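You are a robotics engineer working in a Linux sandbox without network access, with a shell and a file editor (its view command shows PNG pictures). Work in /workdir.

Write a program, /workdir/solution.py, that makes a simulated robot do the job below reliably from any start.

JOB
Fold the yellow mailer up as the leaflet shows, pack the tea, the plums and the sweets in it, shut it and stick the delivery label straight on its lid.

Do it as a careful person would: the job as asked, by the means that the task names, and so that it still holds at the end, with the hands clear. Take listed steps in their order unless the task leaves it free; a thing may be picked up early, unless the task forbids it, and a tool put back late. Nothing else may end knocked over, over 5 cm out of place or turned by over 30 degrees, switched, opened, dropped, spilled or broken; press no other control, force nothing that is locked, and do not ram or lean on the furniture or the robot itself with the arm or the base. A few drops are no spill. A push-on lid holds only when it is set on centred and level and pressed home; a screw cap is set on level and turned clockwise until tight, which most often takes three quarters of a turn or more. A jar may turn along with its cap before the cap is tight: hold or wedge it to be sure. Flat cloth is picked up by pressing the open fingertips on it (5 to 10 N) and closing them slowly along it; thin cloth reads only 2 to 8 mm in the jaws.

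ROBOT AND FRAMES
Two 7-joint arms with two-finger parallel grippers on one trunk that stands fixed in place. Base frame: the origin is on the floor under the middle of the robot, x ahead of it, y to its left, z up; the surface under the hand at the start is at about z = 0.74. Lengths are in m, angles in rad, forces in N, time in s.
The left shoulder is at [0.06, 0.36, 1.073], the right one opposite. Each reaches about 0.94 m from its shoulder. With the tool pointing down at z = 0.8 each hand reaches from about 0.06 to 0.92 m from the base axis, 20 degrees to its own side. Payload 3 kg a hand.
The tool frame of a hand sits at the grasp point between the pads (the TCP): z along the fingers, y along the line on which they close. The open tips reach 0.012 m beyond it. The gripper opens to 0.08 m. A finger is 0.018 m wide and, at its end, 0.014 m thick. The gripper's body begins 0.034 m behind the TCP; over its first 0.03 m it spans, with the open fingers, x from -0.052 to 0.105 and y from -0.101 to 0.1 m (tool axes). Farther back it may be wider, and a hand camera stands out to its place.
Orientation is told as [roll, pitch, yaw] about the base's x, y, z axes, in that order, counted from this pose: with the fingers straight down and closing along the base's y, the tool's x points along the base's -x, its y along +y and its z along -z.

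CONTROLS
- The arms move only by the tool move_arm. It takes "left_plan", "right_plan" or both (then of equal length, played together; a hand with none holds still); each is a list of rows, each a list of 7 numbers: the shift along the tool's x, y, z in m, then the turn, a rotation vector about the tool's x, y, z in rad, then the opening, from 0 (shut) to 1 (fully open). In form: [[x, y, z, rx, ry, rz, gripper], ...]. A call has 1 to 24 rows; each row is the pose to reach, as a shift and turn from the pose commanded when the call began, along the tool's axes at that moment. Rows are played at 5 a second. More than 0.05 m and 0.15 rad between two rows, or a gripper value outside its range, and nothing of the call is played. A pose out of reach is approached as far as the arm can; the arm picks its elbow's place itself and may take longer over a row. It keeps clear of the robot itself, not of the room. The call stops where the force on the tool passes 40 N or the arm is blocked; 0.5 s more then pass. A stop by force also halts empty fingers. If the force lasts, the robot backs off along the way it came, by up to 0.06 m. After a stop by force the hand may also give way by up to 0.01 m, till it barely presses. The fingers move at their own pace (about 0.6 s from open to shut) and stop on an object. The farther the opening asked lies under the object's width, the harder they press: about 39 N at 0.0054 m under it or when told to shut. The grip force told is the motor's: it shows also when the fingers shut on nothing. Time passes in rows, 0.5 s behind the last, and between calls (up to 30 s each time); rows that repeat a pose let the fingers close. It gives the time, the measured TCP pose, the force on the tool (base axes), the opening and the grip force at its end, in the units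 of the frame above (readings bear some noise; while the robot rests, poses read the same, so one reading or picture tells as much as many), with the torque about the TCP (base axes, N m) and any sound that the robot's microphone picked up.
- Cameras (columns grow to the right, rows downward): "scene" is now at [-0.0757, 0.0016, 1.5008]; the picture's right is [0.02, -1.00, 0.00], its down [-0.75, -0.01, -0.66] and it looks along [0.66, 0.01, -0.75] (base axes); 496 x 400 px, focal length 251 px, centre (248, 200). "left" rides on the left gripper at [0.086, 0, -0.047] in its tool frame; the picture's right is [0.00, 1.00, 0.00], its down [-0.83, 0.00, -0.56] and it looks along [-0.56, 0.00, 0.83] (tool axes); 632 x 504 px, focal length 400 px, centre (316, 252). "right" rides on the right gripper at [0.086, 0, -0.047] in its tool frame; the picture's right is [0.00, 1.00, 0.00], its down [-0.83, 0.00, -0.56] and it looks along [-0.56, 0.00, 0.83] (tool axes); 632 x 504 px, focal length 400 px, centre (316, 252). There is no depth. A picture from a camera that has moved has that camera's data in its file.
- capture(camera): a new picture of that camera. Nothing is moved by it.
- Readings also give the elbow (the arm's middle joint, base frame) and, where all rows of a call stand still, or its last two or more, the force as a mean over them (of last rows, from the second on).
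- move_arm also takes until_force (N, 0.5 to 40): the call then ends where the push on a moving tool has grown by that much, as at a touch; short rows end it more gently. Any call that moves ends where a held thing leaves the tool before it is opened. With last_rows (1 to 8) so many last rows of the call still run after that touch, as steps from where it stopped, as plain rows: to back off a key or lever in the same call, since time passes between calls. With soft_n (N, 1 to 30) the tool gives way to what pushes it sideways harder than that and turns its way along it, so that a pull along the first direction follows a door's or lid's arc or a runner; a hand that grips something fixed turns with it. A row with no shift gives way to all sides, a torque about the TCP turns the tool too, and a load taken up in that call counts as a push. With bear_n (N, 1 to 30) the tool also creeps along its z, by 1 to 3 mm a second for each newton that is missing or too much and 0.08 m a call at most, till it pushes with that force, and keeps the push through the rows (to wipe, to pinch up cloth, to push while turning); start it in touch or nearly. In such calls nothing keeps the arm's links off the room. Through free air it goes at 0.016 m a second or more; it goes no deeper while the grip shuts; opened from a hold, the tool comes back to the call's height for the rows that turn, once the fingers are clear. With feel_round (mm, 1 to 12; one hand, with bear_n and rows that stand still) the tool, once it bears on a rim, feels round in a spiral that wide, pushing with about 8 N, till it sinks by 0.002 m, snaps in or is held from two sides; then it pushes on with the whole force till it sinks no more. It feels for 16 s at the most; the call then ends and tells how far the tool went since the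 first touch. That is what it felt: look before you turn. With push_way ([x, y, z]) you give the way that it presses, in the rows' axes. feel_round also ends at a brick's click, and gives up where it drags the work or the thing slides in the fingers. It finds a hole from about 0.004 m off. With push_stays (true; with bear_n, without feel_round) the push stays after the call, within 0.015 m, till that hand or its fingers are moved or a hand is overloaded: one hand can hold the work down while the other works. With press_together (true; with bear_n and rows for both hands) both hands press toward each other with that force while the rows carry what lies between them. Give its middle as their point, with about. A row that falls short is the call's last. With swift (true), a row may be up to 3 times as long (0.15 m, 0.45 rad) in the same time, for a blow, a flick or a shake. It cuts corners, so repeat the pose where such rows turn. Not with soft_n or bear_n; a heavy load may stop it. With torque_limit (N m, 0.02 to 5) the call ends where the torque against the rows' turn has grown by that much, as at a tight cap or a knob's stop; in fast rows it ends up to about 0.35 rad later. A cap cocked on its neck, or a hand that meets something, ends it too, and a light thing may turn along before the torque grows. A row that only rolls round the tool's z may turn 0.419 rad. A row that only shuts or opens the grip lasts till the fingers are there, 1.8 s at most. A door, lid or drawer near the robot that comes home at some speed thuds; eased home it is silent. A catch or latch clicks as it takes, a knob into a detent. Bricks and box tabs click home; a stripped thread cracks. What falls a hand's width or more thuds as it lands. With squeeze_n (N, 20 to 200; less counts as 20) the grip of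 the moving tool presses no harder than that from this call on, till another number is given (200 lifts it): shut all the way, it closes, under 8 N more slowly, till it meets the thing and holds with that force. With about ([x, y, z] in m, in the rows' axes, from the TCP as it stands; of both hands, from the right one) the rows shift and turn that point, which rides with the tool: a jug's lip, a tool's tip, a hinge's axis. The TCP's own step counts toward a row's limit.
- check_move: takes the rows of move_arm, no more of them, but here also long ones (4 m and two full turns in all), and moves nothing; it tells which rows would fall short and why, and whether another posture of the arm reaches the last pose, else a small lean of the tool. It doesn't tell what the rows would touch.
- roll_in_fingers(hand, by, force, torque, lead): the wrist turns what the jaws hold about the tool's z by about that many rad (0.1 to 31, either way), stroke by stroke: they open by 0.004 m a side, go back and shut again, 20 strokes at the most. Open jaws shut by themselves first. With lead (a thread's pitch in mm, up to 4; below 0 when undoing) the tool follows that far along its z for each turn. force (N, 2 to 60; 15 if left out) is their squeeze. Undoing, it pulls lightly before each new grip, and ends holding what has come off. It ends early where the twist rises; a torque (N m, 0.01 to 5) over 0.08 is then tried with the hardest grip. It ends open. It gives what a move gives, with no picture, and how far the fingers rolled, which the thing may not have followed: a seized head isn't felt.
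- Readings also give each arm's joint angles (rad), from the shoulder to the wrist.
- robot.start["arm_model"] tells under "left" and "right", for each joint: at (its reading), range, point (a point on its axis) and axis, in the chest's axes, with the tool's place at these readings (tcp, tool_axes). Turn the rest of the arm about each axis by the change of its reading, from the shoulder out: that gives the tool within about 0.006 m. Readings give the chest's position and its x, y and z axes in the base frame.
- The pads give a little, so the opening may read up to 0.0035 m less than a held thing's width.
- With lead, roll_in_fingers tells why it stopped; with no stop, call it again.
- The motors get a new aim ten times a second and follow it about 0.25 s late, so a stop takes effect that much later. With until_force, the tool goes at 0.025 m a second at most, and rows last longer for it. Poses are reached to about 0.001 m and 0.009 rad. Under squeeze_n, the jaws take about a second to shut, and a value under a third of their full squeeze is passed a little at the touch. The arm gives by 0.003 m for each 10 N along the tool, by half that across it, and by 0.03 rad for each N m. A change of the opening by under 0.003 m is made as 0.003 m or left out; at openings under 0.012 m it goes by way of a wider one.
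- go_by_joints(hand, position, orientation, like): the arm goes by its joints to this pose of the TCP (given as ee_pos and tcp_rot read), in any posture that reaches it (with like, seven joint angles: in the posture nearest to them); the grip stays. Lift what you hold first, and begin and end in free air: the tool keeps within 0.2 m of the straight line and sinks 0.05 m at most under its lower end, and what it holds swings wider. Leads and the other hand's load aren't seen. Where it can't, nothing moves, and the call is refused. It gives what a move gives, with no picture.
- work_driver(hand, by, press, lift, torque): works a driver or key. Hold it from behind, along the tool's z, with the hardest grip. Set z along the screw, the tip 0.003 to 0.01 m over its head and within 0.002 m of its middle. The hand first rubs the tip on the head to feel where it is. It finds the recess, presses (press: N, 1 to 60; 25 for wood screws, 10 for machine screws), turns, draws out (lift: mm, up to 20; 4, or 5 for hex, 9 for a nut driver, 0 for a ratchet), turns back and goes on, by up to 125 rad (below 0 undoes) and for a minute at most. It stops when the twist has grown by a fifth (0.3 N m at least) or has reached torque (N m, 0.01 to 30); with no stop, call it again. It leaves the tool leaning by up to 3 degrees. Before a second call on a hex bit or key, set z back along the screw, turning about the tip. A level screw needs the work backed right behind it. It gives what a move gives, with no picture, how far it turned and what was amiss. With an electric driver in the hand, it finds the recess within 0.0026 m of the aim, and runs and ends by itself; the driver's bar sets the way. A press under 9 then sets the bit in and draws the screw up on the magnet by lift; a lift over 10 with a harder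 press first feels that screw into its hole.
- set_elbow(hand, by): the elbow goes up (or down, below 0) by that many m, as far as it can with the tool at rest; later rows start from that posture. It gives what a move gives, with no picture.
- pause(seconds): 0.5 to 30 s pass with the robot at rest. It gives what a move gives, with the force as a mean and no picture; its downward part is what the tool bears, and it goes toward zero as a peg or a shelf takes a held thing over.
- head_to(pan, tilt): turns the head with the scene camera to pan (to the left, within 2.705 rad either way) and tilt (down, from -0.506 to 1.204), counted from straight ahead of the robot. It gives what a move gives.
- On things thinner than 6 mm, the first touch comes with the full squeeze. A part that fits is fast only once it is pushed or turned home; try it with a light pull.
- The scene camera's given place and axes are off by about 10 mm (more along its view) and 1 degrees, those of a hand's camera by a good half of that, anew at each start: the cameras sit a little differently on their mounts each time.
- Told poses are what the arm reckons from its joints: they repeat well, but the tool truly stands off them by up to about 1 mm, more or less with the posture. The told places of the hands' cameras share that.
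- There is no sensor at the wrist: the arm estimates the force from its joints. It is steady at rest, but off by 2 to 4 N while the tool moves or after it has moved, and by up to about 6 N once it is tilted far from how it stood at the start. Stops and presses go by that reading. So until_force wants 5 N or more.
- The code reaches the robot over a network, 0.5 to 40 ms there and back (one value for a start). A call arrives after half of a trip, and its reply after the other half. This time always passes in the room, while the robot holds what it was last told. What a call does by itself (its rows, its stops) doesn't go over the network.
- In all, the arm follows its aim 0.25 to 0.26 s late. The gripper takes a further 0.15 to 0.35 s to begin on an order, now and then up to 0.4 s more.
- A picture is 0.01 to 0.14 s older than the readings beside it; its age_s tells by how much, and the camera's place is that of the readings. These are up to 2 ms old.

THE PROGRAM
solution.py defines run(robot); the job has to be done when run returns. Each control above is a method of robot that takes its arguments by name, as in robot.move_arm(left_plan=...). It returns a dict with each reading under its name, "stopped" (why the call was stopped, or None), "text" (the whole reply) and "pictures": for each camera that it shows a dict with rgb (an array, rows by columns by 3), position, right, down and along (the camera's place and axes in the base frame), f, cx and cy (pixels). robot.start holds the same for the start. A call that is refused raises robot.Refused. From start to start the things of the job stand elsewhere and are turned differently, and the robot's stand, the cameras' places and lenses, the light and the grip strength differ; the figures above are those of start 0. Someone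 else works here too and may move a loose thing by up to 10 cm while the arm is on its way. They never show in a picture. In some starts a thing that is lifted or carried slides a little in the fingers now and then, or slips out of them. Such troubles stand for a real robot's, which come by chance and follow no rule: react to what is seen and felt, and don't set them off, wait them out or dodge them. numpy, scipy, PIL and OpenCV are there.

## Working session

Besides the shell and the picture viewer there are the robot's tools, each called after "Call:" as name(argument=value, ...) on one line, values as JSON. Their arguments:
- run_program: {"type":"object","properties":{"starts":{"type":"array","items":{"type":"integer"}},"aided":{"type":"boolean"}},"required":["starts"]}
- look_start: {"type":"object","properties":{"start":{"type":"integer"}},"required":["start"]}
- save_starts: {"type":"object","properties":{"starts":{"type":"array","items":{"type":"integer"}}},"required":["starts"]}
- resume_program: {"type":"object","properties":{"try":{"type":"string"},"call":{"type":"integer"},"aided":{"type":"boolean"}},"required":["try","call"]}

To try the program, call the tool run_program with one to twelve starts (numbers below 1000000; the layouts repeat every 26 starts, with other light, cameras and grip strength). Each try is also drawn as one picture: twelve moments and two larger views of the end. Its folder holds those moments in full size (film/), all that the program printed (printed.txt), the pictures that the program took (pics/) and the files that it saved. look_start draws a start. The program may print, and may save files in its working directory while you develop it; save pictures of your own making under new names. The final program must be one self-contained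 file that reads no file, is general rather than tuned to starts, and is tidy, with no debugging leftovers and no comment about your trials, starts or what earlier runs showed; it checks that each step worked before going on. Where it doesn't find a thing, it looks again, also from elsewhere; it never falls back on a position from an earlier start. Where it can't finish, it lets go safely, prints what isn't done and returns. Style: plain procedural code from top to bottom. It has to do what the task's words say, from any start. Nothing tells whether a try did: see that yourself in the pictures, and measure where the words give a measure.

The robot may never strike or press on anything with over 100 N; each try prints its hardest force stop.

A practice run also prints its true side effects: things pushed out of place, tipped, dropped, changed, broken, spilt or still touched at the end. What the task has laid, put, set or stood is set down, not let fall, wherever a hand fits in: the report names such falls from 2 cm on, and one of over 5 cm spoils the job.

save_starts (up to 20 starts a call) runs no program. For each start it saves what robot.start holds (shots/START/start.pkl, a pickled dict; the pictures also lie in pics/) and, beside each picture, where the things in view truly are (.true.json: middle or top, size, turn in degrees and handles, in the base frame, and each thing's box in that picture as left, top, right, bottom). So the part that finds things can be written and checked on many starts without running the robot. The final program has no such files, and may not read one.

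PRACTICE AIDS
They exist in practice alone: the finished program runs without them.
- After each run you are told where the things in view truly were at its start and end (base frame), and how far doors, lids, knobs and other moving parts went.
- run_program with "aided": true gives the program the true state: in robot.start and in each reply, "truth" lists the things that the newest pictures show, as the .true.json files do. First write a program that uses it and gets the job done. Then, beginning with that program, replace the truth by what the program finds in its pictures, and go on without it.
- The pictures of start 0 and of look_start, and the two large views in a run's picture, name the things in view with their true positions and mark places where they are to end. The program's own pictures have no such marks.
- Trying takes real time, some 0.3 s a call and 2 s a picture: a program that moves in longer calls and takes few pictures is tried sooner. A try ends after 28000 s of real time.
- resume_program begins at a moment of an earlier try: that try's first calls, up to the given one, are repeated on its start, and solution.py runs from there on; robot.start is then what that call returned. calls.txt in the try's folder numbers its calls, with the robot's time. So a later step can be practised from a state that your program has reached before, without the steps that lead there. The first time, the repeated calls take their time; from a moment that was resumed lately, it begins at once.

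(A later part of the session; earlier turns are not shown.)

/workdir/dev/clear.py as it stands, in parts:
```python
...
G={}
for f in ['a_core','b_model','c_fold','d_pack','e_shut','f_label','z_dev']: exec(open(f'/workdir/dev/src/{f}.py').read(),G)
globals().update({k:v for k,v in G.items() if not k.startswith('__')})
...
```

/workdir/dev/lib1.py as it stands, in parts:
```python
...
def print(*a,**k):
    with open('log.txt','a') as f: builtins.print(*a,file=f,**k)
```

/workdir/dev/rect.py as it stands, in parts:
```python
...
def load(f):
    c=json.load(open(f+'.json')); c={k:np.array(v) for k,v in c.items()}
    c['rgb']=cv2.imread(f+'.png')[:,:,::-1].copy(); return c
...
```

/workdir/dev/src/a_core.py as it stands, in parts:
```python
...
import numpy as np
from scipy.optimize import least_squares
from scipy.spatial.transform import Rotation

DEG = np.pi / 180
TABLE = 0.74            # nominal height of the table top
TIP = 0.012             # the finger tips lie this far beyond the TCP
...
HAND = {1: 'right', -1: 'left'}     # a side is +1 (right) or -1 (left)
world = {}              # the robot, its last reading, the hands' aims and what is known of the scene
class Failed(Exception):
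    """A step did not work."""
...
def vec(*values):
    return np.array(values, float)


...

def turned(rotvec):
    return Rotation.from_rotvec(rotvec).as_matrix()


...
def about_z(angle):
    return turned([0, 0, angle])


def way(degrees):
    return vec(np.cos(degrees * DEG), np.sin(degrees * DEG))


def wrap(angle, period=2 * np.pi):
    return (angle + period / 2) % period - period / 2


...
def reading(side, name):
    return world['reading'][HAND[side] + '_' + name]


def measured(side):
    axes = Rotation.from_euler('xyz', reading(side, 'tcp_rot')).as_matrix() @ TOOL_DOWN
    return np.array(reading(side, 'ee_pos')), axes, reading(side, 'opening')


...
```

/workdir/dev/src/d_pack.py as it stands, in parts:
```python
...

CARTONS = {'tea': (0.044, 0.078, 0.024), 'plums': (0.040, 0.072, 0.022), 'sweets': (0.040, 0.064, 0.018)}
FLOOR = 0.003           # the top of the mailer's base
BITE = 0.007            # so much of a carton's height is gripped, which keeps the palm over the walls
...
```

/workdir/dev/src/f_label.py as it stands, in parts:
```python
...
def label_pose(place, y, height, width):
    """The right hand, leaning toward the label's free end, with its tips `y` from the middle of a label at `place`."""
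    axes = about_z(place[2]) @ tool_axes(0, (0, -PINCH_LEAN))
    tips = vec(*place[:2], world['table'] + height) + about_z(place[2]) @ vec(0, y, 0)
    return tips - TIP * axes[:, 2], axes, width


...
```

View /workdir/m2.png

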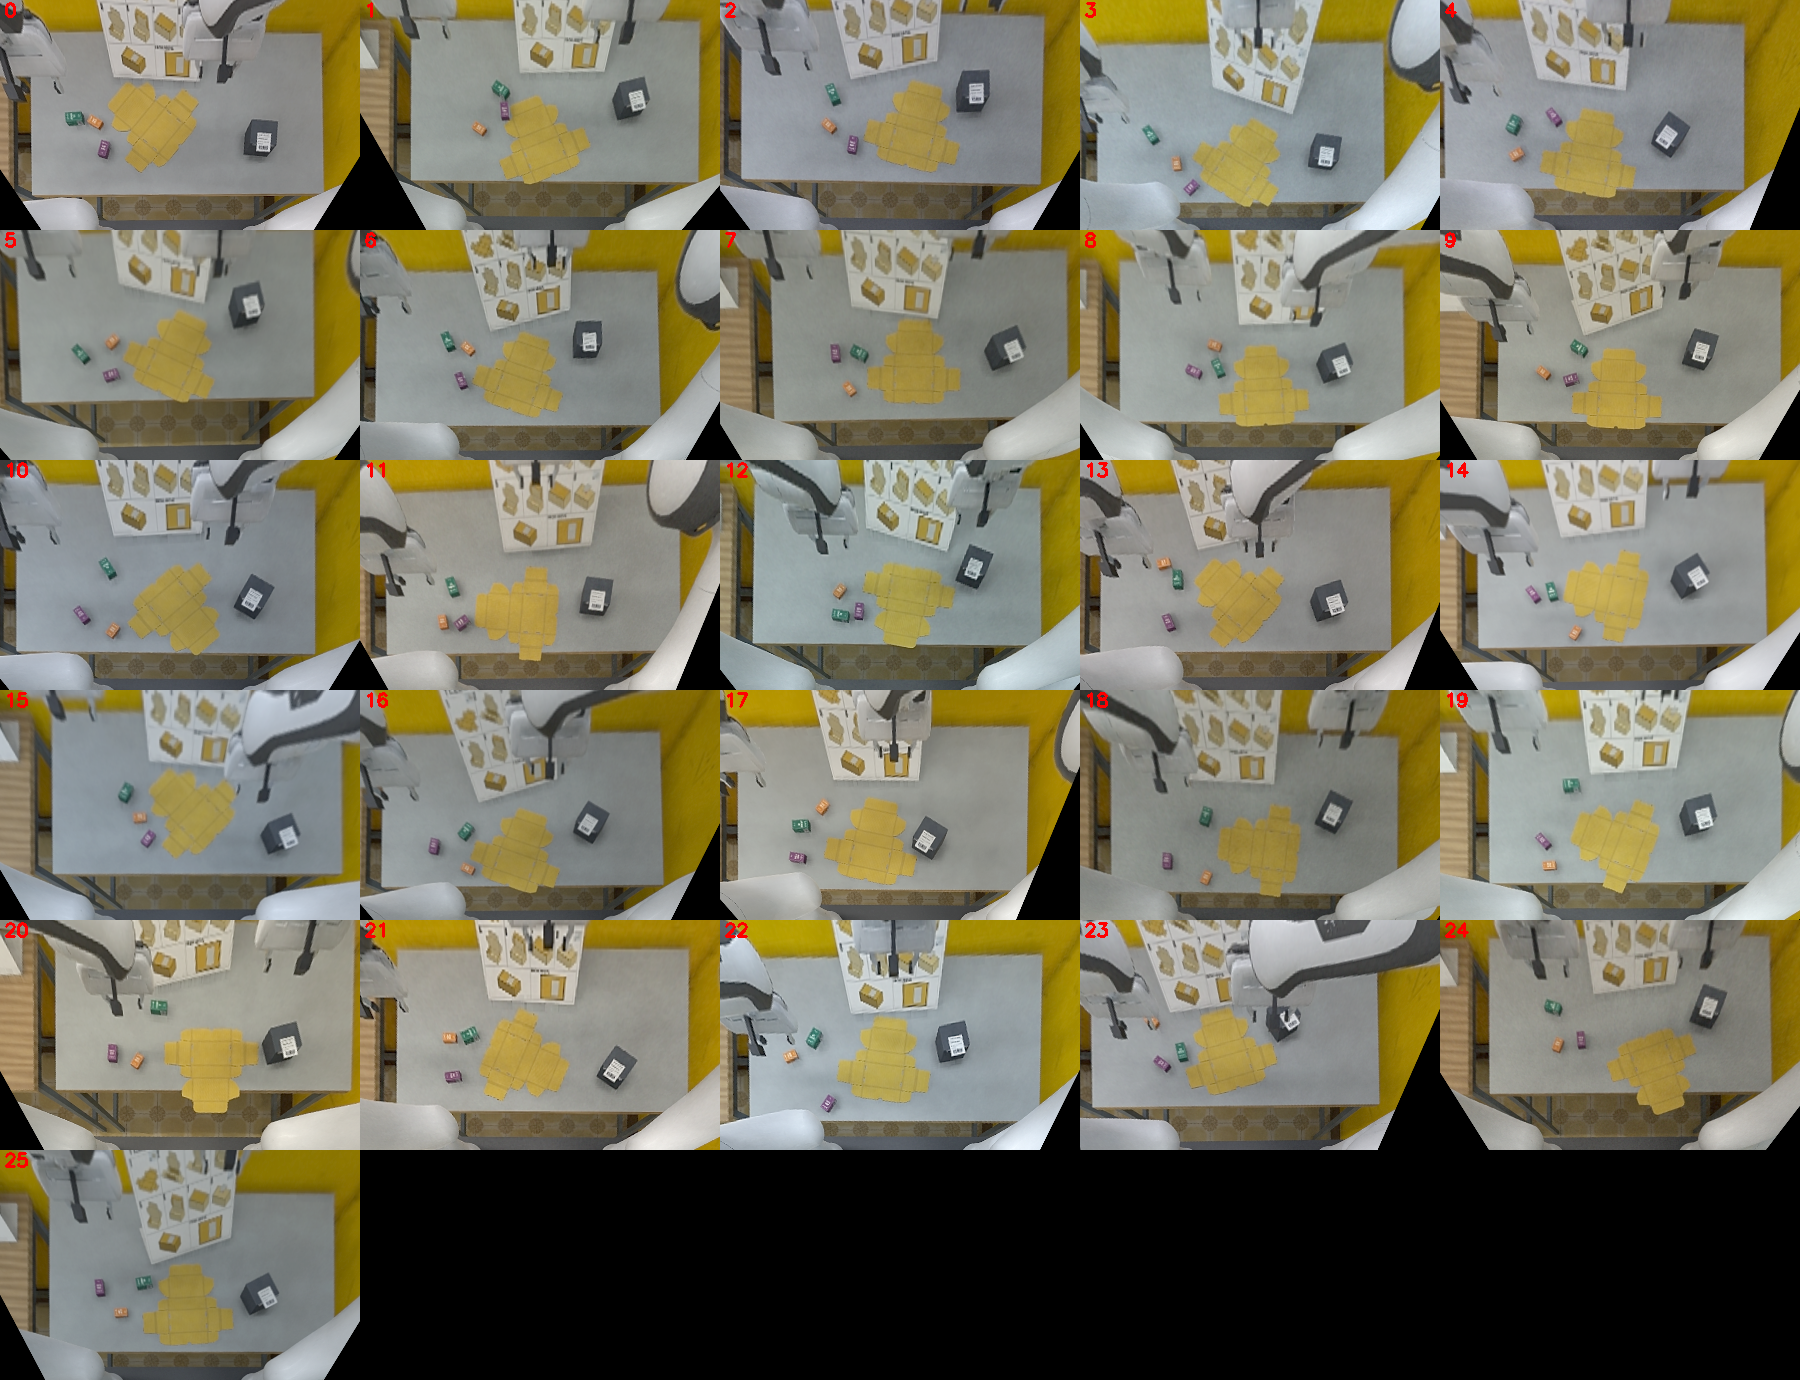

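```bash
cd /workdir
python3 - <<'EOF'
import json,glob,numpy as np,cv2
from PIL import Image
L=[]
for f in sorted(glob.glob('shots/*/pics/*left.true.json')):
    d=json.load(open(f)); d=d if isinstance(d,list) else d.get('things',d)
    for t in d:
        if t['name'] in('tea','plums','sweets') and 'box' in t:
            b=t['box']
            if b[0]>5 and b[1]>5 and b[2]<625 and b[3]<400: L.append((t['name'],-(b[2]-b[0])*(b[3]-b[1]),f,b))
L.sort()
W=Image.new('RGB',(200*7,200*3))
for r,n in enumerate(('tea','plums','sweets')):
    for i,(_,a,f,b) in enumerate([l for l in L if l[0]==n][:7]):
        cx,cy=(b[0]+b[2])//2,(b[1]+b[3])//2
        W.paste(Image.open(f.replace('.true.json','.png')).convert('RGB').crop((cx-60,cy-60,cx+60,cy+60)).resize((200,200),Image.LANCZOS),(200*i,200*r))
W.save('m2.png')
# colour statistics on scene pictures
import pickle
for s in range(0,26,3):
    p=pickle.load(open(f'shots/{s}/start.pkl','rb'))['pictures']['scene']; d=json.load(open(f'shots/{s}/pics/000_scene.true.json')); d=d if isinstance(d,list) else d['things']
    o=[]
    for t in d:
        if t['name'] in('tea','plums','sweets','yellow mailer') and 'box' in t:
            b=t['box']; cx,cy=(b[0]+b[2])//2,(b[1]+b[3])//2; o.append(t['name'][:3]+str(np.median(p['rgb'][cy-3:cy+4,cx-3:cx+4].reshape(-1,3),0).astype(int)))
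    print(s,' '.join(o),'table',np.median(p['rgb'][170:200,290:310].reshape(-1,3),0))
EOF
```

```text
0 yel[160 126  43] tea[49 77 70] plu[81 47 76] swe[178 107  60] table [113. 114. 115.]
3 yel[161 142  52] tea[ 60 110  99] plu[100  67 104] swe[159 114  80] table [109. 122. 129.]
6 yel[140 116  39] tea[45 81 68] plu[90 64 86] swe[151 100  60] table [93. 99. 97.]
9 yel[164 131  40] tea[61 90 68] plu[89 61 74] swe[166 105  57] table [109. 111. 101.]
12 yel[141 127  42] tea[39 86 73] plu[92 74 96] swe[139  99  64] table [84. 95. 94.]
15 yel[140 121  45] tea[43 81 75] plu[89 69 97] swe[141  96  67] table [ 95. 105. 113.]
18 yel[128 104  31] tea[32 60 48] plu[78 52 70] swe[140  90  51] table [84. 87. 79.]
21 yel[166 130  40] tea[33 75 57] plu[92 61 79] swe[173 108  63] table [118. 118. 111.]
24 yel[136 106  30] tea[58 79 64] plu[93 63 78] swe[152  94  51] table [100.  92.  83.]
```

View /workdir/m2.png

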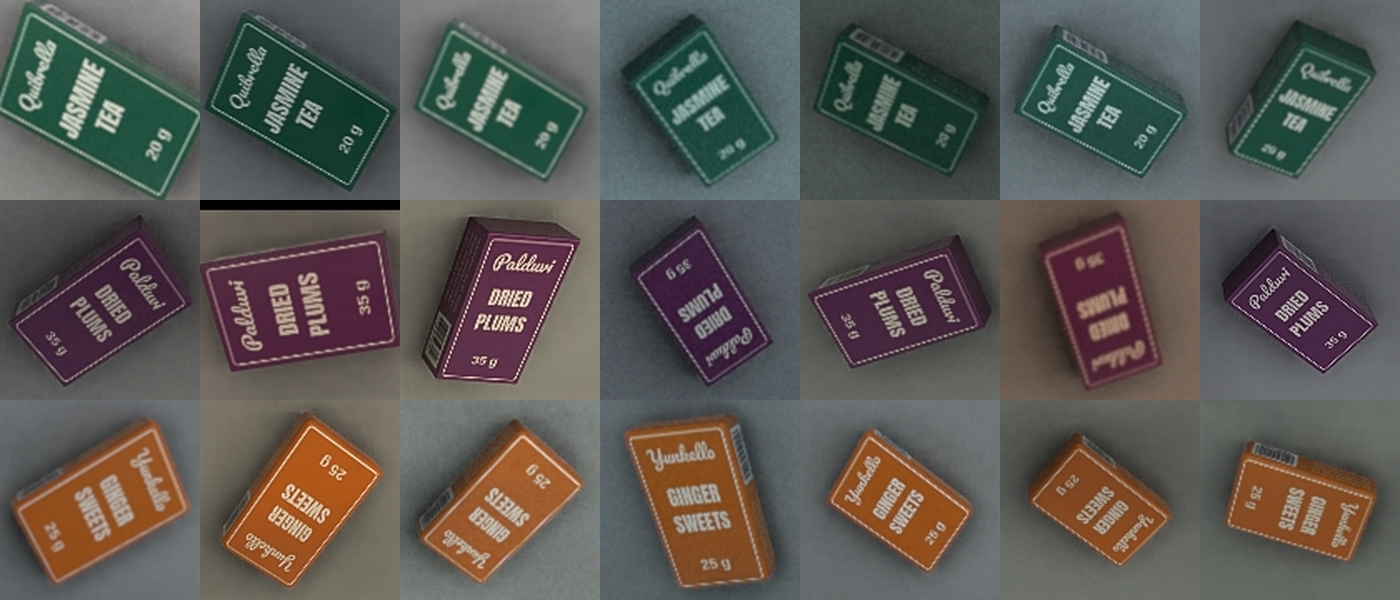

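```bash
cd /workdir && cp -r dev/src dev/src_aided_066 && cat > dev/src/b_model.py <<'EOF'


# ---------------------------------------------------------------- the things
# The mailer's frame: origin under the middle of its base, x along its length to the right, y toward the lid.
# A panel is (parent, a point on its crease, the way it extends, outline on the flat blank).
# A place is (x, y, yaw) on the table.

HALF_CARD = 0.0015
CARTONS = {'tea': (0.044, 0.078, 0.024), 'plums': (0.040, 0.072, 0.022), 'sweets': (0.040, 0.064, 0.018)}
LABEL = (0.06, 0.08)
FEEDER = (0.12, 0.118, 0.075)
FEEDER_BEHIND = 0.043   # from the middle of the label to that of its feeder


def strip(half_width, y0, y1):
    return [(-half_width, y0), (half_width, y0), (half_width, y1), (-half_width, y1)]


def mailer_panels():
    corner = [(0.0605 + 0.022 * np.cos(a), 0.263 + 0.022 * np.sin(a)) for a in np.linspace(0, np.pi / 2, 4)]
    tuck = [(0.0825, 0.230)] + corner
    ear = [(0.095, 0.061), (0.144, 0.061), (0.1475, 0.065), (0.1475, 0.1005), (0.1235, 0.1145), (0.095, 0.1165)]
    wing = [(0.0875, 0.121), (0.0985, 0.123), (0.1095, 0.130), (0.1215, 0.143), (0.139, 0.169),
            (0.139, 0.206), (0.0875, 0.224)]
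    panels = {
        'base': (None, (0, 0), (0, 0), strip(0.098, -0.058, 0.058)),
        'front': ('base', (0, -0.058), (0, -1), strip(0.095, -0.119, -0.058)),
        'back': ('base', (0, 0.058), (0, 1), strip(0.095, 0.058, 0.118)),
        'lid': ('back', (0, 0.118), (0, 1), strip(0.0875, 0.118, 0.230)),
        'tuck': ('lid', (0, 0.230), (0, 1), tuck + [(-x, y) for x, y in tuck[::-1]]),
    }
    for side in HAND:
        for name, parent, crease, outline in [
                ('front ear', 'front', 0.095, [(x, -y) for x, y in ear]),
                ('back ear', 'back', 0.095, ear),
                ('wing', 'lid', 0.0875, wing),
                ('outer', 'base', 0.098, [(0.098, -0.059), (0.159, -0.059), (0.159, 0.059), (0.098, 0.059)]),
                ('top', ('outer', side), 0.159, [(0.159, -0.057), (0.166, -0.055), (0.166, 0.055), (0.159, 0.057)]),
                ('inner', ('top', side), 0.166, [(0.166, -0.055), (0.2245, -0.052), (0.2245, 0.052), (0.166, 0.055)])]:
            panels[name, side] = (parent, (side * crease, 0), (side, 0), [(side * x, y) for x, y in outline])
    return panels


PANELS = mailer_panels()


def prism(outline, low, high):
    """The corners of a solid with this outline."""
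    return np.array([(x, y, z) for z in (low, high) for x, y in outline])


CARD = {name: prism(panel[3], 0, 2 * HALF_CARD) for name, panel in PANELS.items()}


def panel_places(angles):
    """For each panel the turn and shift that take it from the flat blank to its folded place.
    By the angle 'rock' the whole mailer has tipped back about its back crease."""
    def about(crease, outward, angle):
        fold = turned(vec(outward[1], -outward[0], 0) * angle * DEG)
        hinge = vec(*crease, HALF_CARD)
        return fold, hinge - fold @ hinge

    places = {'base': about((0, 0.058), (0, -1), angles.get('rock', 0))}
    for name, (parent, crease, outward, _) in PANELS.items():
        if parent:
            (axes, shift), (fold, offset) = places[parent], about(crease, outward, angles.get(name, 0))
            places[name] = axes @ fold, shift + axes @ offset
    return places


def placed(points, place):
    """Base coordinates of points that are given in the frame of a place."""
    return np.asarray(points, float) @ about_z(place[2]).T + vec(place[0], place[1], TABLE)


def place_of(values):
    return vec(values['x'], values['y'], values['yaw'] * DEG)


def values_of(place):
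    return {'x': place[0], 'y': place[1], 'yaw': place[2] / DEG}


def mailer_solids(values):
    return [placed(CARD[name] @ axes.T + shift, place_of(values)) for name, (axes, shift) in panel_places(values).items()]


def block(size, low=0.0, y=0.0):
    return prism(strip(size[0] / 2, y - size[1] / 2, y + size[1] / 2), low, low + size[2])


def finger_solids(side):
    position, axes, width = measured(side)
    finger = np.vstack([prism(strip(0.011, -0.005, 0.016), -0.008, 0.014), prism(strip(0.013, 0, 0.03), -0.04, -0.02)])
    return [position + ((finger + vec(0, width / 2, 0)) * vec(1, sign, 1)) @ axes.T for sign in (1, -1)]


def arm_solids(side):
    """Rough solids round the hand, its camera, the wrist and the forearm."""
    position, axes, _ = measured(side)
    parts = [block((0.075, 0.21, 0.085), -0.115), block((0.11, 0.11, 0.2), -0.31), block((0.17, 0.04, 0.07), -0.1) + vec(0.025, 0, 0)]
    cube = block((0.15, 0.15, 0.15), -0.075)
    forearm = np.vstack([cube + position - 0.26 * axes[:, 2], cube + reading(side, 'elbow')])
    return [position + part @ axes.T for part in parts] + [forearm]
EOF
cat > dev/src/c_see.py <<'EOF'


# ---------------------------------------------------------------- seeing
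# A thing is a list of convex solids. Its place and its angles are found by fitting their outline to a colour map.

HUES = {'mailer': (32, 64, 0.62), 'sweets': (8, 33, 0.6), 'tea': (125, 190, 0.5), 'plums': (275, 345, 0.42)}
CAMERAS = ('scene', 'left', 'right')


def project(view, points, mount=None):
    """Pixels and depths of points. `mount` is how far the camera sits off its told place and axes."""
    mount = world['mounts'][view['camera']] if mount is None else mount
    local = ((points - view['position']) @ view['axes'] - mount[:3]) @ turned(mount[3:])
    depth = np.maximum(local[..., 2], 0.005)
    return view['centre'] + view['f'] * local[..., :2] / depth[..., None], depth


def on_plane(view, pixels, height=0.0):
    """Where the rays of pixels meet the level plane at `height` over the table."""
    mount = world['mounts'][view['camera']]
    rays = np.concatenate([(pixels - view['centre']) / view['f'], np.ones_like(pixels[..., :1])], -1)
    rays = rays @ (view['axes'] @ turned(mount[3:])).T
    eye = view['position'] + view['axes'] @ mount[:3]
    return eye + rays * (TABLE + height - eye[2]) / np.minimum(rays[..., 2:], -0.01)


def sample(image, pixels):
    pixels = np.asarray(pixels, np.float32)
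    return cv2.remap(image, pixels[..., 0], pixels[..., 1], cv2.INTER_LINEAR, borderMode=cv2.BORDER_REPLICATE)


def painted(view, solids, shrink=1):
    """The pixels that the solids cover, in a picture `shrink` times smaller."""
    mask = np.zeros([n // shrink for n in view['value'].shape], np.uint8)
    for solid in solids:
        pixels, depth = project(view, solid)
        if depth.min() > 0.01:
            cv2.fillConvexPoly(mask, cv2.convexHull((((pixels + 0.5) / shrink - 0.5) * 8).astype(np.int32)), 1, shift=3)
    return mask > 0


def make_view(camera, picture, arms):
    """A picture balanced on the grey of the table, with the pixels that show the table and those that an arm hides."""
    rgb = picture['rgb'].astype(np.float32)
    view = {'camera': camera, 'position': np.array(picture['position']), 'f': picture['f'],
            'axes': np.array([picture['right'], picture['down'], picture['along']]).T,
            'centre': vec(picture['cx'], picture['cy']) - 0.5, 'value': rgb.max(2)}
    view['hidden'] = painted(view, arms)
    ground = on_plane(view, np.dstack(np.meshgrid(np.arange(rgb.shape[1]), np.arange(rgb.shape[0]))).astype(float))
    near, far = world['table span']
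    view['table'] = (ground[..., 0] > near) & (ground[..., 0] < far) & (abs(ground[..., 1]) < 0.57)
    seen = cv2.blur(rgb, (5, 5))[view['table'] & ~view['hidden']]
    seen = (seen if len(seen) > 2000 else rgb.reshape(-1, 3))[::7]
    blue = seen[:, 2] / (seen.sum(1) + 1)
    grey = np.median(seen[blue > np.percentile(blue, 90) - 0.05], 0)
    hsv = cv2.cvtColor(cv2.GaussianBlur(rgb * (grey.mean() / grey), (0, 0), 0.6), cv2.COLOR_RGB2HSV)
    view.update(hue=hsv[..., 0], saturation=hsv[..., 1] * hsv[..., 2] / (hsv[..., 2] + 8), value=hsv[..., 2] / grey.mean())
    return view


def take_view(camera):
    picture = world['robot'].capture(camera=camera)['pictures'][camera]
    arms = [solid for side in HAND for solid in finger_solids(side) + arm_solids(side) * (HAND[side] != camera)]
    return make_view(camera, picture, arms)


def colour_map(view, name):
    """About 1 where the picture has the colour of that thing, 0 on the table."""
    low, high, saturation = HUES[name]
    return (view['saturation'] / saturation * ((view['hue'] > low) & (view['hue'] < high))).astype(np.float32)


def outline_samples(view, solids, mount):
    """Points along the common outline of the solids: the two corners each lies between, its part of the way, its normal."""
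    corners = np.vstack(solids)
    pixels, depth = project(view, corners, mount)
    hulls, pairs, parts = [], [], []
    for first, solid in zip(np.cumsum([0] + [len(s) for s in solids]), solids):
        if depth[first:first + len(solid)].min() < 0.02:
            continue
        hull = first + cv2.convexHull(pixels[first:first + len(solid)].astype(np.float32), returnPoints=False).ravel()
        hulls.append(hull)
        for a, b in zip(hull, np.roll(hull, -1)):
            count = int(np.linalg.norm(corners[a] - corners[b]) / 0.005) * (np.linalg.norm(pixels[a] - pixels[b]) > 2)
            pairs += [(a, b)] * count
            parts += list((np.arange(count) + 0.5) / max(count, 1))
    pairs, parts = np.array(pairs, int).reshape(-1, 2), np.array(parts)[:, None]

    def normals_of(a, b):
        along = pixels[b] - pixels[a]
        return along[:, ::-1] * vec(1, -1) / (np.linalg.norm(along, axis=1, keepdims=True) + 1e-9)

    normals = normals_of(*pairs.T)
    spots = project(view, corners[pairs[:, 0]] * (1 - parts) + corners[pairs[:, 1]] * parts, mount)[0]
    keep = ((spots > 4) & (spots < vec(*view['value'].shape[::-1]) - 5)).all(1)
    for hull in hulls:
        sides = normals_of(hull, np.roll(hull, -1))
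        for out in (0.3, 3.5):
            keep &= ((spots + out * normals) @ sides.T - (pixels[hull] * sides).sum(1)).max(1) > 0
    keep[keep] = ~view['hidden'][spots[keep, 1].astype(int), spots[keep, 0].astype(int)]
    return pairs[keep], parts[keep], normals[keep]


def find_edges(colour, spots, normals, reach):
    """How far out along each normal, within `reach` pixels, the colour ends; NaN where it doesn't."""
    taps = np.linspace(-1, 1, 33) * reach[:, None]
    profile = sample(colour, spots[:, None] + taps[..., None] * normals[:, None])
    high, low = profile.max(1, keepdims=True), profile.min(1, keepdims=True)
    profile = profile - (np.minimum(high, 1.2) + low) / 2
    ends = (profile[:, :-1] > 0) & (profile[:, 1:] <= 0) & (high - low > 0.45)
    crossing = taps[:, :-1] + np.diff(taps) * profile[:, :-1] / np.maximum(-np.diff(profile), 1e-6)
    crossing = np.where(ends, crossing, np.inf)
    best = crossing[np.arange(len(spots)), abs(crossing).argmin(1)]
    return np.where(np.isfinite(best), best, np.nan)


def fit_outline(views, colours, build, guess, spread, reaches=(0.012, 0.007, 0.004, 0.003, 0.003)):
    """Refines the values named in `spread`, which tells how far each may be off its guess.
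    Returns the values and, for each view, how many points of the outline were in sight and how many of them fit."""
    names, prior = list(spread), np.array(list(spread.values()))

    def values_at(change):
        return {**guess, **{name: guess.get(name, 0) + step for name, step in zip(names, change * prior)}}

    def mount_of(values, view):
        return world['mounts'][view['camera']] + [values.get((view['camera'], i), 0) for i in range(6)]

    def spots_of(values, samples):
        corners = np.vstack(build(values))
        return [project(view, corners[pairs[:, 0]] * (1 - parts) + corners[pairs[:, 1]] * parts, mount_of(values, view))
                for view, (pairs, parts, _) in zip(views, samples)]

    def outward(values, samples):
        return np.concatenate([(spots * s[2]).sum(1) for (spots, _), s in zip(spots_of(values, samples), samples)])

    change, counts = np.zeros(len(names)), []
    for reach in reaches:
        values = values_at(change)
        samples = [outline_samples(view, build(values), mount_of(values, view)) for view in views]
        gaps, noise = [], []
        for view, colour, (spots, depth), (_, _, normals) in zip(views, colours, spots_of(values, samples), samples):
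            gaps.append(find_edges(colour, spots, normals, reach * view['f'] / depth + 2) if len(spots) else depth)
            noise.append(np.hypot(0.5, 0.0006 * view['f'] / depth))
        counts = [(len(g), int((abs(g) < 2.5 * n).sum())) for g, n in zip(gaps, noise)]
        gaps, noise = np.concatenate(gaps), np.concatenate(noise)
        found, now = np.isfinite(gaps), outward(values, samples)
        slopes = np.array([outward(values_at(change + 0.01 * step), samples) - now for step in np.eye(len(names))]).T / 0.01
        slopes, gaps = (slopes / noise[:, None])[found], (gaps / noise)[found]
        step = np.zeros(len(names))
        for _ in range(6):
            weighted = slopes.T * 0.3 / (1 + ((gaps - slopes @ step) / (reach * 400)) ** 2)
            step = np.linalg.solve(weighted @ slopes + np.eye(len(names)), weighted @ gaps - change)
        change += step
    return values_at(change), np.array(counts)


def area_score(views, colours, build, centre):
    """Makes a function that tells how much of the colour, in square cm, a thing covers, less how much of other colours."""
    gains = []
    for view, colour in zip(views, colours):
        shrink = 2 if view['camera'] == 'scene' else 4
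        gain = np.where(colour > 0.5, np.where(view['table'], 1, 0.3 * (view['saturation'] < 0.85)), -1) * ~view['hidden']
        gain = cv2.resize(gain.astype(np.float32), [n // shrink for n in gain.shape[::-1]], interpolation=cv2.INTER_AREA)
        gains.append((view, shrink, gain * (100 * shrink * np.linalg.norm(view['position'] - centre) / view['f']) ** 2))

    def score(values):
        solids = build(values)
        return sum(gain[painted(view, solids, shrink)].sum() for view, shrink, gain in gains)

    return score


def climb(score, values, steps, rounds=3):
    """Changes one value at a time for as long as the score grows, in ever smaller steps."""
    best = score(values)
    for scale in 0.5 ** np.arange(rounds):
        for _ in range(12):
            before = best
            for name, step in steps.items():
                for sign in (1, -1):
                    trial = {**values, name: values[name] + sign * step * scale}
                    gain = score(trial)
                    if gain > best + 0.2:
                        values, best = trial, gain
                        break
            if best == before:
                break
    return values, best


def blobs(mask, least):
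    """The pixels of the mask's blobs of at least that size, the largest first."""
    count, labels, stats, _ = cv2.connectedComponentsWithStats(mask.astype(np.uint8))
    order = [i for i in 1 + np.argsort(-stats[1:, cv2.CC_STAT_AREA]) if stats[i, cv2.CC_STAT_AREA] >= least]
    return [np.argwhere(labels == i)[:, ::-1].astype(float) for i in order[:6]]


def from_above(view, image, xs, ys):
    """The picture laid out on the table, with x down its rows and y along its columns."""
    x, y = np.meshgrid(xs, ys, indexing='ij')
    return sample(image.astype(np.float32), project(view, np.dstack([x, y, np.full_like(x, TABLE)]))[0])


def find_table_edge(view):
    """The x at which the grey of the table top begins."""
    xs = np.arange(0.1, 0.7, 0.002)
    colour = np.percentile(from_above(view, view['saturation'], xs, np.arange(-0.45, 0.45, 0.01)), 30, axis=1)
    step = 10 + np.argmax([colour[i - 8:i].mean() - colour[i:i + 8].mean() - colour[i:i + 60].mean() for i in range(10, 220)])
    part = colour[step - 5:step + 7]
    top = part.argmax()
    return np.interp(-(part[top] + part[-1]) / 2, -np.minimum.accumulate(part[top:]), xs[step - 5 + top:step + 7])


def find_blank(views):
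    """Searches the scene picture, the first of the views, for the flat blank."""
    colours = [colour_map(view, 'mailer') for view in views]
    spots = blobs(cv2.morphologyEx(((colours[0] > 0.5) & views[0]['table']).astype(np.uint8), cv2.MORPH_OPEN, np.ones((3, 3))), 300)
    if not spots:
        raise Failed('the mailer was not seen')
    middle = on_plane(views[0], spots[0]).mean(0)
    score = area_score(views, colours, mailer_solids, middle)
    trials = [values_of(vec(*middle[:2] - 0.06 * way(yaw + 90), yaw * DEG)) for yaw in range(0, 360, 15)]
    trials = [climb(score, trial, {'x': 0.02, 'y': 0.02, 'yaw': 6}) for trial in sorted(trials, key=score)[-4:]]
    return max(trials, key=lambda trial: trial[1])[0]
EOF
python3 - <<'EOF'
s=open('/workdir/dev/src/a_core.py').read()
s=s.replace("from scipy.optimize import least_squares\n","")
s=s.replace('''def turned(rotvec):
    return Rotation.from_rotvec(rotvec).as_matrix()
''','''def turned(rotvec):
    return cv2.Rodrigues(np.array(rotvec, float))[0]
''')
s=s.replace("world['table']","TABLE").replace("# nominal height of the table top","# height of the table top")
open('/workdir/dev/src/a_core.py','w').write(s)
import os
os.chdir('/workdir/dev/src')
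for a,b in [('f_label.py','h_label.py'),('e_shut.py','g_shut.py'),('d_pack.py','f_pack.py'),('c_fold.py','e_fold.py')]:
    s=open(a).read().replace("world['table']","TABLE"); os.remove(a)
    if a=='d_pack.py': s=s.replace("CARTONS = {'tea': (0.044, 0.078, 0.024), 'plums': (0.040, 0.072, 0.022), 'sweets': (0.040, 0.064, 0.018)}\n","")
    open(b,'w').write(s)
s=open('/workdir/dev/clear.py').read()
s=s.replace("for f in ['a_core','b_model','c_fold','d_pack','e_shut','f_label','z_dev']: exec(open(f'/workdir/dev/src/{f}.py').read(),G)","import glob\nfor f in sorted(glob.glob('/workdir/dev/src/*.py')): exec(compile(open(f).read(),f,'exec'),G)")
open('/workdir/dev/clear.py','w').write(s)
EOF
cat > dev/t_start.py <<'EOF'
import glob,pickle,json,time,numpy as np
for f in sorted(glob.glob('/workdir/dev/src/*.py')): exec(compile(open(f).read(),f,'exec'))
L=json.load(open('/workdir/dev/layouts.json'))
for s in range(26):
    st=pickle.load(open(f'/workdir/shots/{s}/start.pkl','rb')); t0=time.time()
    world.update(reading=st,mounts={c:np.zeros(6) for c in CAMERAS}); world['table span']=(0.4,0.75)
    arms=[x for side in HAND for x in finger_solids(side)+arm_solids(side)]
    v=make_view('scene',st['pictures']['scene'],arms)
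    e=find_table_edge(v); world['table span']=(e,e+0.5)
    v=make_view('scene',st['pictures']['scene'],arms)
    g=find_blank([v]); t1=time.time()
    r,c=fit_outline([v],[colour_map(v,'mailer')],mailer_solids,g,{'x':0.02,'y':0.02,'yaw':5,('scene',2):0.02})
    m=L[str(s)]['m']
    print(s,'edge %.0f'%((e-L[str(s)]['edge'])*1000),'coarse',np.round([(g['x']-m[0])*1000,(g['y']-m[1])*1000,wrap(g['yaw']-m[2],360)]),'fine',np.round([(r['x']-m[0])*1000,(r['y']-m[1])*1000,wrap(r['yaw']-m[2],360)],1),c.ravel(),'%.1f %.1fs'%(t1-t0,time.time()-t1))
EOF
python3 dev/t_start.py
```

```text
0 edge -7 coarse [-7. 10. -0.] fine [-7.6  8.9  0.3] [292 291] 0.2 0.0s
1 edge 8 coarse [  5. -23.   0.] fine [  4.6 -21.4  -0.5] [296 274] 0.1 0.0s
2 edge 3 coarse [  9. -17.  -1.] fine [ 12.3 -10.6  -0.8] [291 288] 0.2 0.0s
3 edge 2 coarse [-7. -2.  0.] fine [-2.8 -2.6  0.1] [290 254] 0.2 0.0s
4 edge 19 coarse [21. 20. -0.] fine [23.2 17.6 -0.3] [296 239] 0.2 0.0s
5 edge 13 coarse [17. 13.  2.] fine [18.6 13.7  1.3] [285 264] 0.1 0.0s
6 edge -13 coarse [-21.  13.  -0.] fine [-24.8   8.1   0.3] [284 280] 0.2 0.0s
7 edge 16 coarse [22.  1.  0.] fine [21.4  1.1  0.8] [288 287] 0.1 0.0s
8 edge 4 coarse [-13.  31.  -1.] fine [-4.6 27.7 -0.7] [295 246] 0.2 0.0s
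9 edge 2 coarse [-10.   4.  -1.] fine [-4.9  1.3 -0.8] [300 245] 0.2 0.0s
10 edge 0 coarse [ 1.  9. -0.] fine [ 5.7 10.7 -0.7] [298 292] 0.2 0.0s
11 edge 0 coarse [-1. -4.  0.] fine [-0.4 -3.4  0.9] [305 266] 0.2 0.0s
12 edge -9 coarse [-16.   6.  -0.] fine [-14.1   8.6  -0.6] [299 266] 0.2 0.0s
13 edge 7 coarse [  5. -13.  -1.] fine [  2.5 -14.9  -0.4] [278 276] 0.2 0.0s
14 edge -17 coarse [-17.  -5.   0.] fine [-20.1  -2.7   0.5] [303 300] 0.2 0.0s
15 edge -5 coarse [-6. 14.  0.] fine [-8.4 11.3  0.1] [258 258] 0.2 0.0s
16 edge -13 coarse [-31. -10.  -1.] fine [-28.7 -10.3   0.9] [298 242] 0.2 0.0s
17 edge 17 coarse [17. -7.  0.] fine [16.1 -6.8  0.1] [299 294] 0.1 0.0s
18 edge -2 coarse [-4. 14. -0.] fine [-5.8 14.9 -0.1] [297 271] 0.2 0.0s
19 edge 1 coarse [ -1. -16.   0.] fine [  0.3 -14.9   0.3] [291 253] 0.2 0.0s
20 edge 14 coarse [ 12. -14.  -2.] fine [ 14.7 -10.2  -0.4] [296 233] 0.2 0.0s
21 edge 8 coarse [10. -9. -1.] fine [ 6.9 -8.6 -0.1] [294 293] 0.1 0.0s
22 edge 10 coarse [ 10. -16.  -0.] fine [  9.4 -14.5  -0.4] [288 285] 0.1 0.0s
23 edge -14 coarse [-17.  17.   2.] fine [-19.7  20.1   0.6] [287 284] 0.1 0.0s
24 edge -1 coarse [-10.   0.  -1.] fine [-8.7 -0.6  0.4] [298 240] 0.1 0.0s
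25 edge 6 coarse [ 3. -6.  0.] fine [-1.1 -9.9 -0. ] [301 297] 0.2 0.0s
```

```bash
cd /workdir && ls && ls dev dev/src && wc -l dev/src/* && cat dev/build.sh dev/logs.sh && cat dev/src/a_core.py
```

```text
dev
m1.png
m2.png
pics
runs
shots
solution.py
start0
summ.py
dev:
arm.py
build.sh
c_fold_old.py
clear.py
ik.py
layouts.json
lib0.py
lib1.py
logs.sh
mont.py
r1.py
r2.py
r3.py
rect.py
res.sh
src
src_aided_066
t_start.py

dev/src:
a_core.py
b_model.py
c_see.py
e_fold.py
f_pack.py
g_shut.py
h_label.py
z_dev.py
  207 dev/src/a_core.py
  104 dev/src/b_model.py
  224 dev/src/c_see.py
  328 dev/src/e_fold.py
   52 dev/src/f_pack.py
  121 dev/src/g_shut.py
   32 dev/src/h_label.py
   67 dev/src/z_dev.py
 1135 total
#!/bin/bash
# usage: build.sh runfile
cd /workdir/dev/src; cat [a-y]_*.py z_dev.py "../$1" > /workdir/solution.py; python3 -c "import ast;ast.parse(open('/workdir/solution.py').read())"
#!/bin/bash
cd /workdir; n=$(ls runs | cut -d_ -f1 | sort -n | tail -1); for d in runs/${n}_*; do echo "== $d"; cut -c1-${W:-230} $d/log.txt | grep -Ev "${X:-^$}"; tail -4 $d/printed.txt | cut -c1-200; done
"""Folds the yellow mailer, packs the three cartons in it, shuts it and labels it."""
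import re

import cv2
import numpy as np
from scipy.spatial.transform import Rotation

DEG = np.pi / 180
TABLE = 0.74            # height of the table top
TIP = 0.012             # the finger tips lie this far beyond the TCP
FULL = 0.08             # widest opening
GIVE = 0.0004           # the arm gives this far for each newton
UP = np.array([0.0, 0.0, 1.0])
TOOL_DOWN = np.diag([-1.0, 1.0, -1.0])
HAND = {1: 'right', -1: 'left'}     # a side is +1 (right) or -1 (left)

world = {}              # the robot, its last reading, the hands' aims and what is known of the scene


class Failed(Exception):
    """A step did not work."""


# ---------------------------------------------------------------- geometry

def vec(*values):
    return np.array(values, float)


def unit(v):
    return np.asarray(v, float) / np.linalg.norm(v)


def turned(rotvec):
    return cv2.Rodrigues(np.array(rotvec, float))[0]


def turn_of(matrix):
    return Rotation.from_matrix(matrix).as_rotvec()


def about_z(angle):
    return turned([0, 0, angle])


def way(degrees):
    return vec(np.cos(degrees * DEG), np.sin(degrees * DEG))


def wrap(angle, period=2 * np.pi):
    return (angle + period / 2) % period - period / 2


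def tool_axes(camera, lean=(0, 0)):
    """Axes of a hand that points down with its camera toward the bearing `camera`,
    its wrist then leant by `lean` degrees toward x and y."""
    x = vec(*way(camera), 0)
    upright = np.array([x, np.cross(-UP, x), -UP]).T
    return turned(vec(-lean[1], lean[0], 0) * DEG) @ upright


def in_base(point):
    """Base coordinates of a point of the mailer's frame."""
    x, y, yaw = world['mailer']
    return vec(x, y, TABLE) + about_z(yaw) @ np.asarray(point, float)


def in_mailer(point):
    x, y, yaw = world['mailer']
    return about_z(-yaw) @ (np.asarray(point, float) - vec(x, y, TABLE))


def pose_at(side, point, axes, width, spot=(0, 0, TIP)):
    """The pose that puts `spot` of the tool on `point` of the mailer's frame.
    All is given as for the right hand and is mirrored for the left."""
    mirror = vec(side, 1, 1)
    position = (np.asarray(point, float) - axes @ np.asarray(spot, float)) * mirror
    axes = axes * mirror[:, None] * vec(1, side, 1)
    return in_base(position), about_z(world['mailer'][2]) @ axes, width


def spot_now(side, spot=(0, 0, TIP)):
    """Where `spot` of the tool stands in the mailer's frame, mirrored as in pose_at."""
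    position, axes, _ = measured(side)
    return in_mailer(position + axes @ (vec(*spot) * vec(1, side, 1))) * vec(side, 1, 1)


def shifted(pose, shift=(0, 0, 0), width=None):
    return pose[0] + np.asarray(shift, float), pose[1], pose[2] if width is None else width


# ---------------------------------------------------------------- motion

def reading(side, name):
    return world['reading'][HAND[side] + '_' + name]


def measured(side):
    axes = Rotation.from_euler('xyz', reading(side, 'tcp_rot')).as_matrix() @ TOOL_DOWN
    return np.array(reading(side, 'ee_pos')), axes, reading(side, 'opening')


def force_on(side):
    """The force on the tool in the mailer's frame, mirrored as in pose_at."""
    return about_z(-world['mailer'][2]) @ reading(side, 'force') * vec(side, 1, 1)


def aim(side):
    return world['aim'][side]


def resync(side):
    """Takes the measured pose as the commanded one; true in free air and after a stop."""
    world['aim'][side] = measured(side)[:2] + (aim(side)[2],)


def split(start, path, step, turn, ease):
    """Cuts a path of poses into rows; with `ease` the last rows grow shorter."""
    rows = []
    for index, end in enumerate(path):
        shift, rotvec = end[0] - start[0], turn_of(end[1] @ start[1].T)
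        count = max(np.linalg.norm(shift) / step, np.linalg.norm(rotvec) / turn)
        parts = list(np.arange(1, max(1, np.ceil(count - 1e-6)) + 1))
        if ease and index == len(path) - 1 and np.linalg.norm(shift) / len(parts) > 0.012:
            parts[-1:] = [parts[-1] - 0.45, parts[-1] - 0.13, parts[-1]]
        for part in np.array(parts) / parts[-1]:
            rows.append((start[0] + shift * part, turned(rotvec * part) @ start[1], end[2]))
        start = end
    return rows


def plan_rows(start, rows):
    return [[float(v) for v in (*(start[1].T @ (position - start[0])), *turn_of(start[1].T @ axes),
                                np.clip(width / FULL, 0, 1))] for position, axes, width in rows]


def note_reply(reply):
    world['reading'] = reply
    world['heard'] += str(reply.get('heard') or '')


def move_both(paths, step=0.045, turn=0.14, ease=True, **options):
    """Moves the hands along their paths. Returns why they stopped, or None."""
    rows = {side: split(aim(side), path, step, turn, ease) for side, path in paths.items()}
    count = max(len(r) for r in rows.values())
    rows = {side: r + r[-1:] * (count - len(r)) for side, r in rows.items()}
    done = 0
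    while done < count:
        batch = {side: r[done:done + 24] for side, r in rows.items()}
        plans = {HAND[side] + '_plan': plan_rows(aim(side), r) for side, r in batch.items()}
        note_reply(world['robot'].move_arm(**plans, **options))
        stop = world['reading']['stopped']
        for side, r in batch.items():
            world['aim'][side] = r[-1]
        if stop:
            for side in paths:
                resync(side)
            row = re.search(r'row (\d+)', stop)
            if 'left the tool' not in stop or not row:
                return stop
            done += int(row.group(1))
            rest = {side: r[min(done, count - 1):] for side, r in rows.items()}
            return move_both(rest, step * 1.2, turn, False, **options)
        for side in paths:
            if np.linalg.norm(measured(side)[0] - aim(side)[0]) > 0.025:
                resync(side)
                return 'the %s hand fell short' % HAND[side]
        done += 24
    return None


def move(side, *path, **options):
    """Moves one hand along a path on which nothing should stop it."""
    stop = move_both({side: path}, **options)
    if stop:
        raise Failed(stop)


def feel(side, pose, force=6, step=0.0008):
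    """Creeps toward a pose and tells whether the hand met something."""
    return move_both({side: [pose]}, step=step, ease=False, until_force=force) is not None


def set_width(side, width, **options):
    move(side, shifted(aim(side), width=width), **options)


def wait(seconds):
    note_reply(world['robot'].pause(seconds=seconds))


def bear_down(side, force, rows=8):
    """Presses straight down and keeps the push while the other hand works."""
    push = [float(v) for v in aim(side)[1].T @ -UP]
    stop = move_both({side: [aim(side)] * rows}, bear_n=force, push_way=push, push_stays=True)
    resync(side)
    if stop:
        raise Failed(stop)


def lift_off(side, height=0.03):
    """Takes a pressing hand up into free air."""
    resync(side)
    move_both({side: [shifted(aim(side), UP * 0.012), shifted(aim(side), UP * height)]}, step=0.012)
    resync(side)
```

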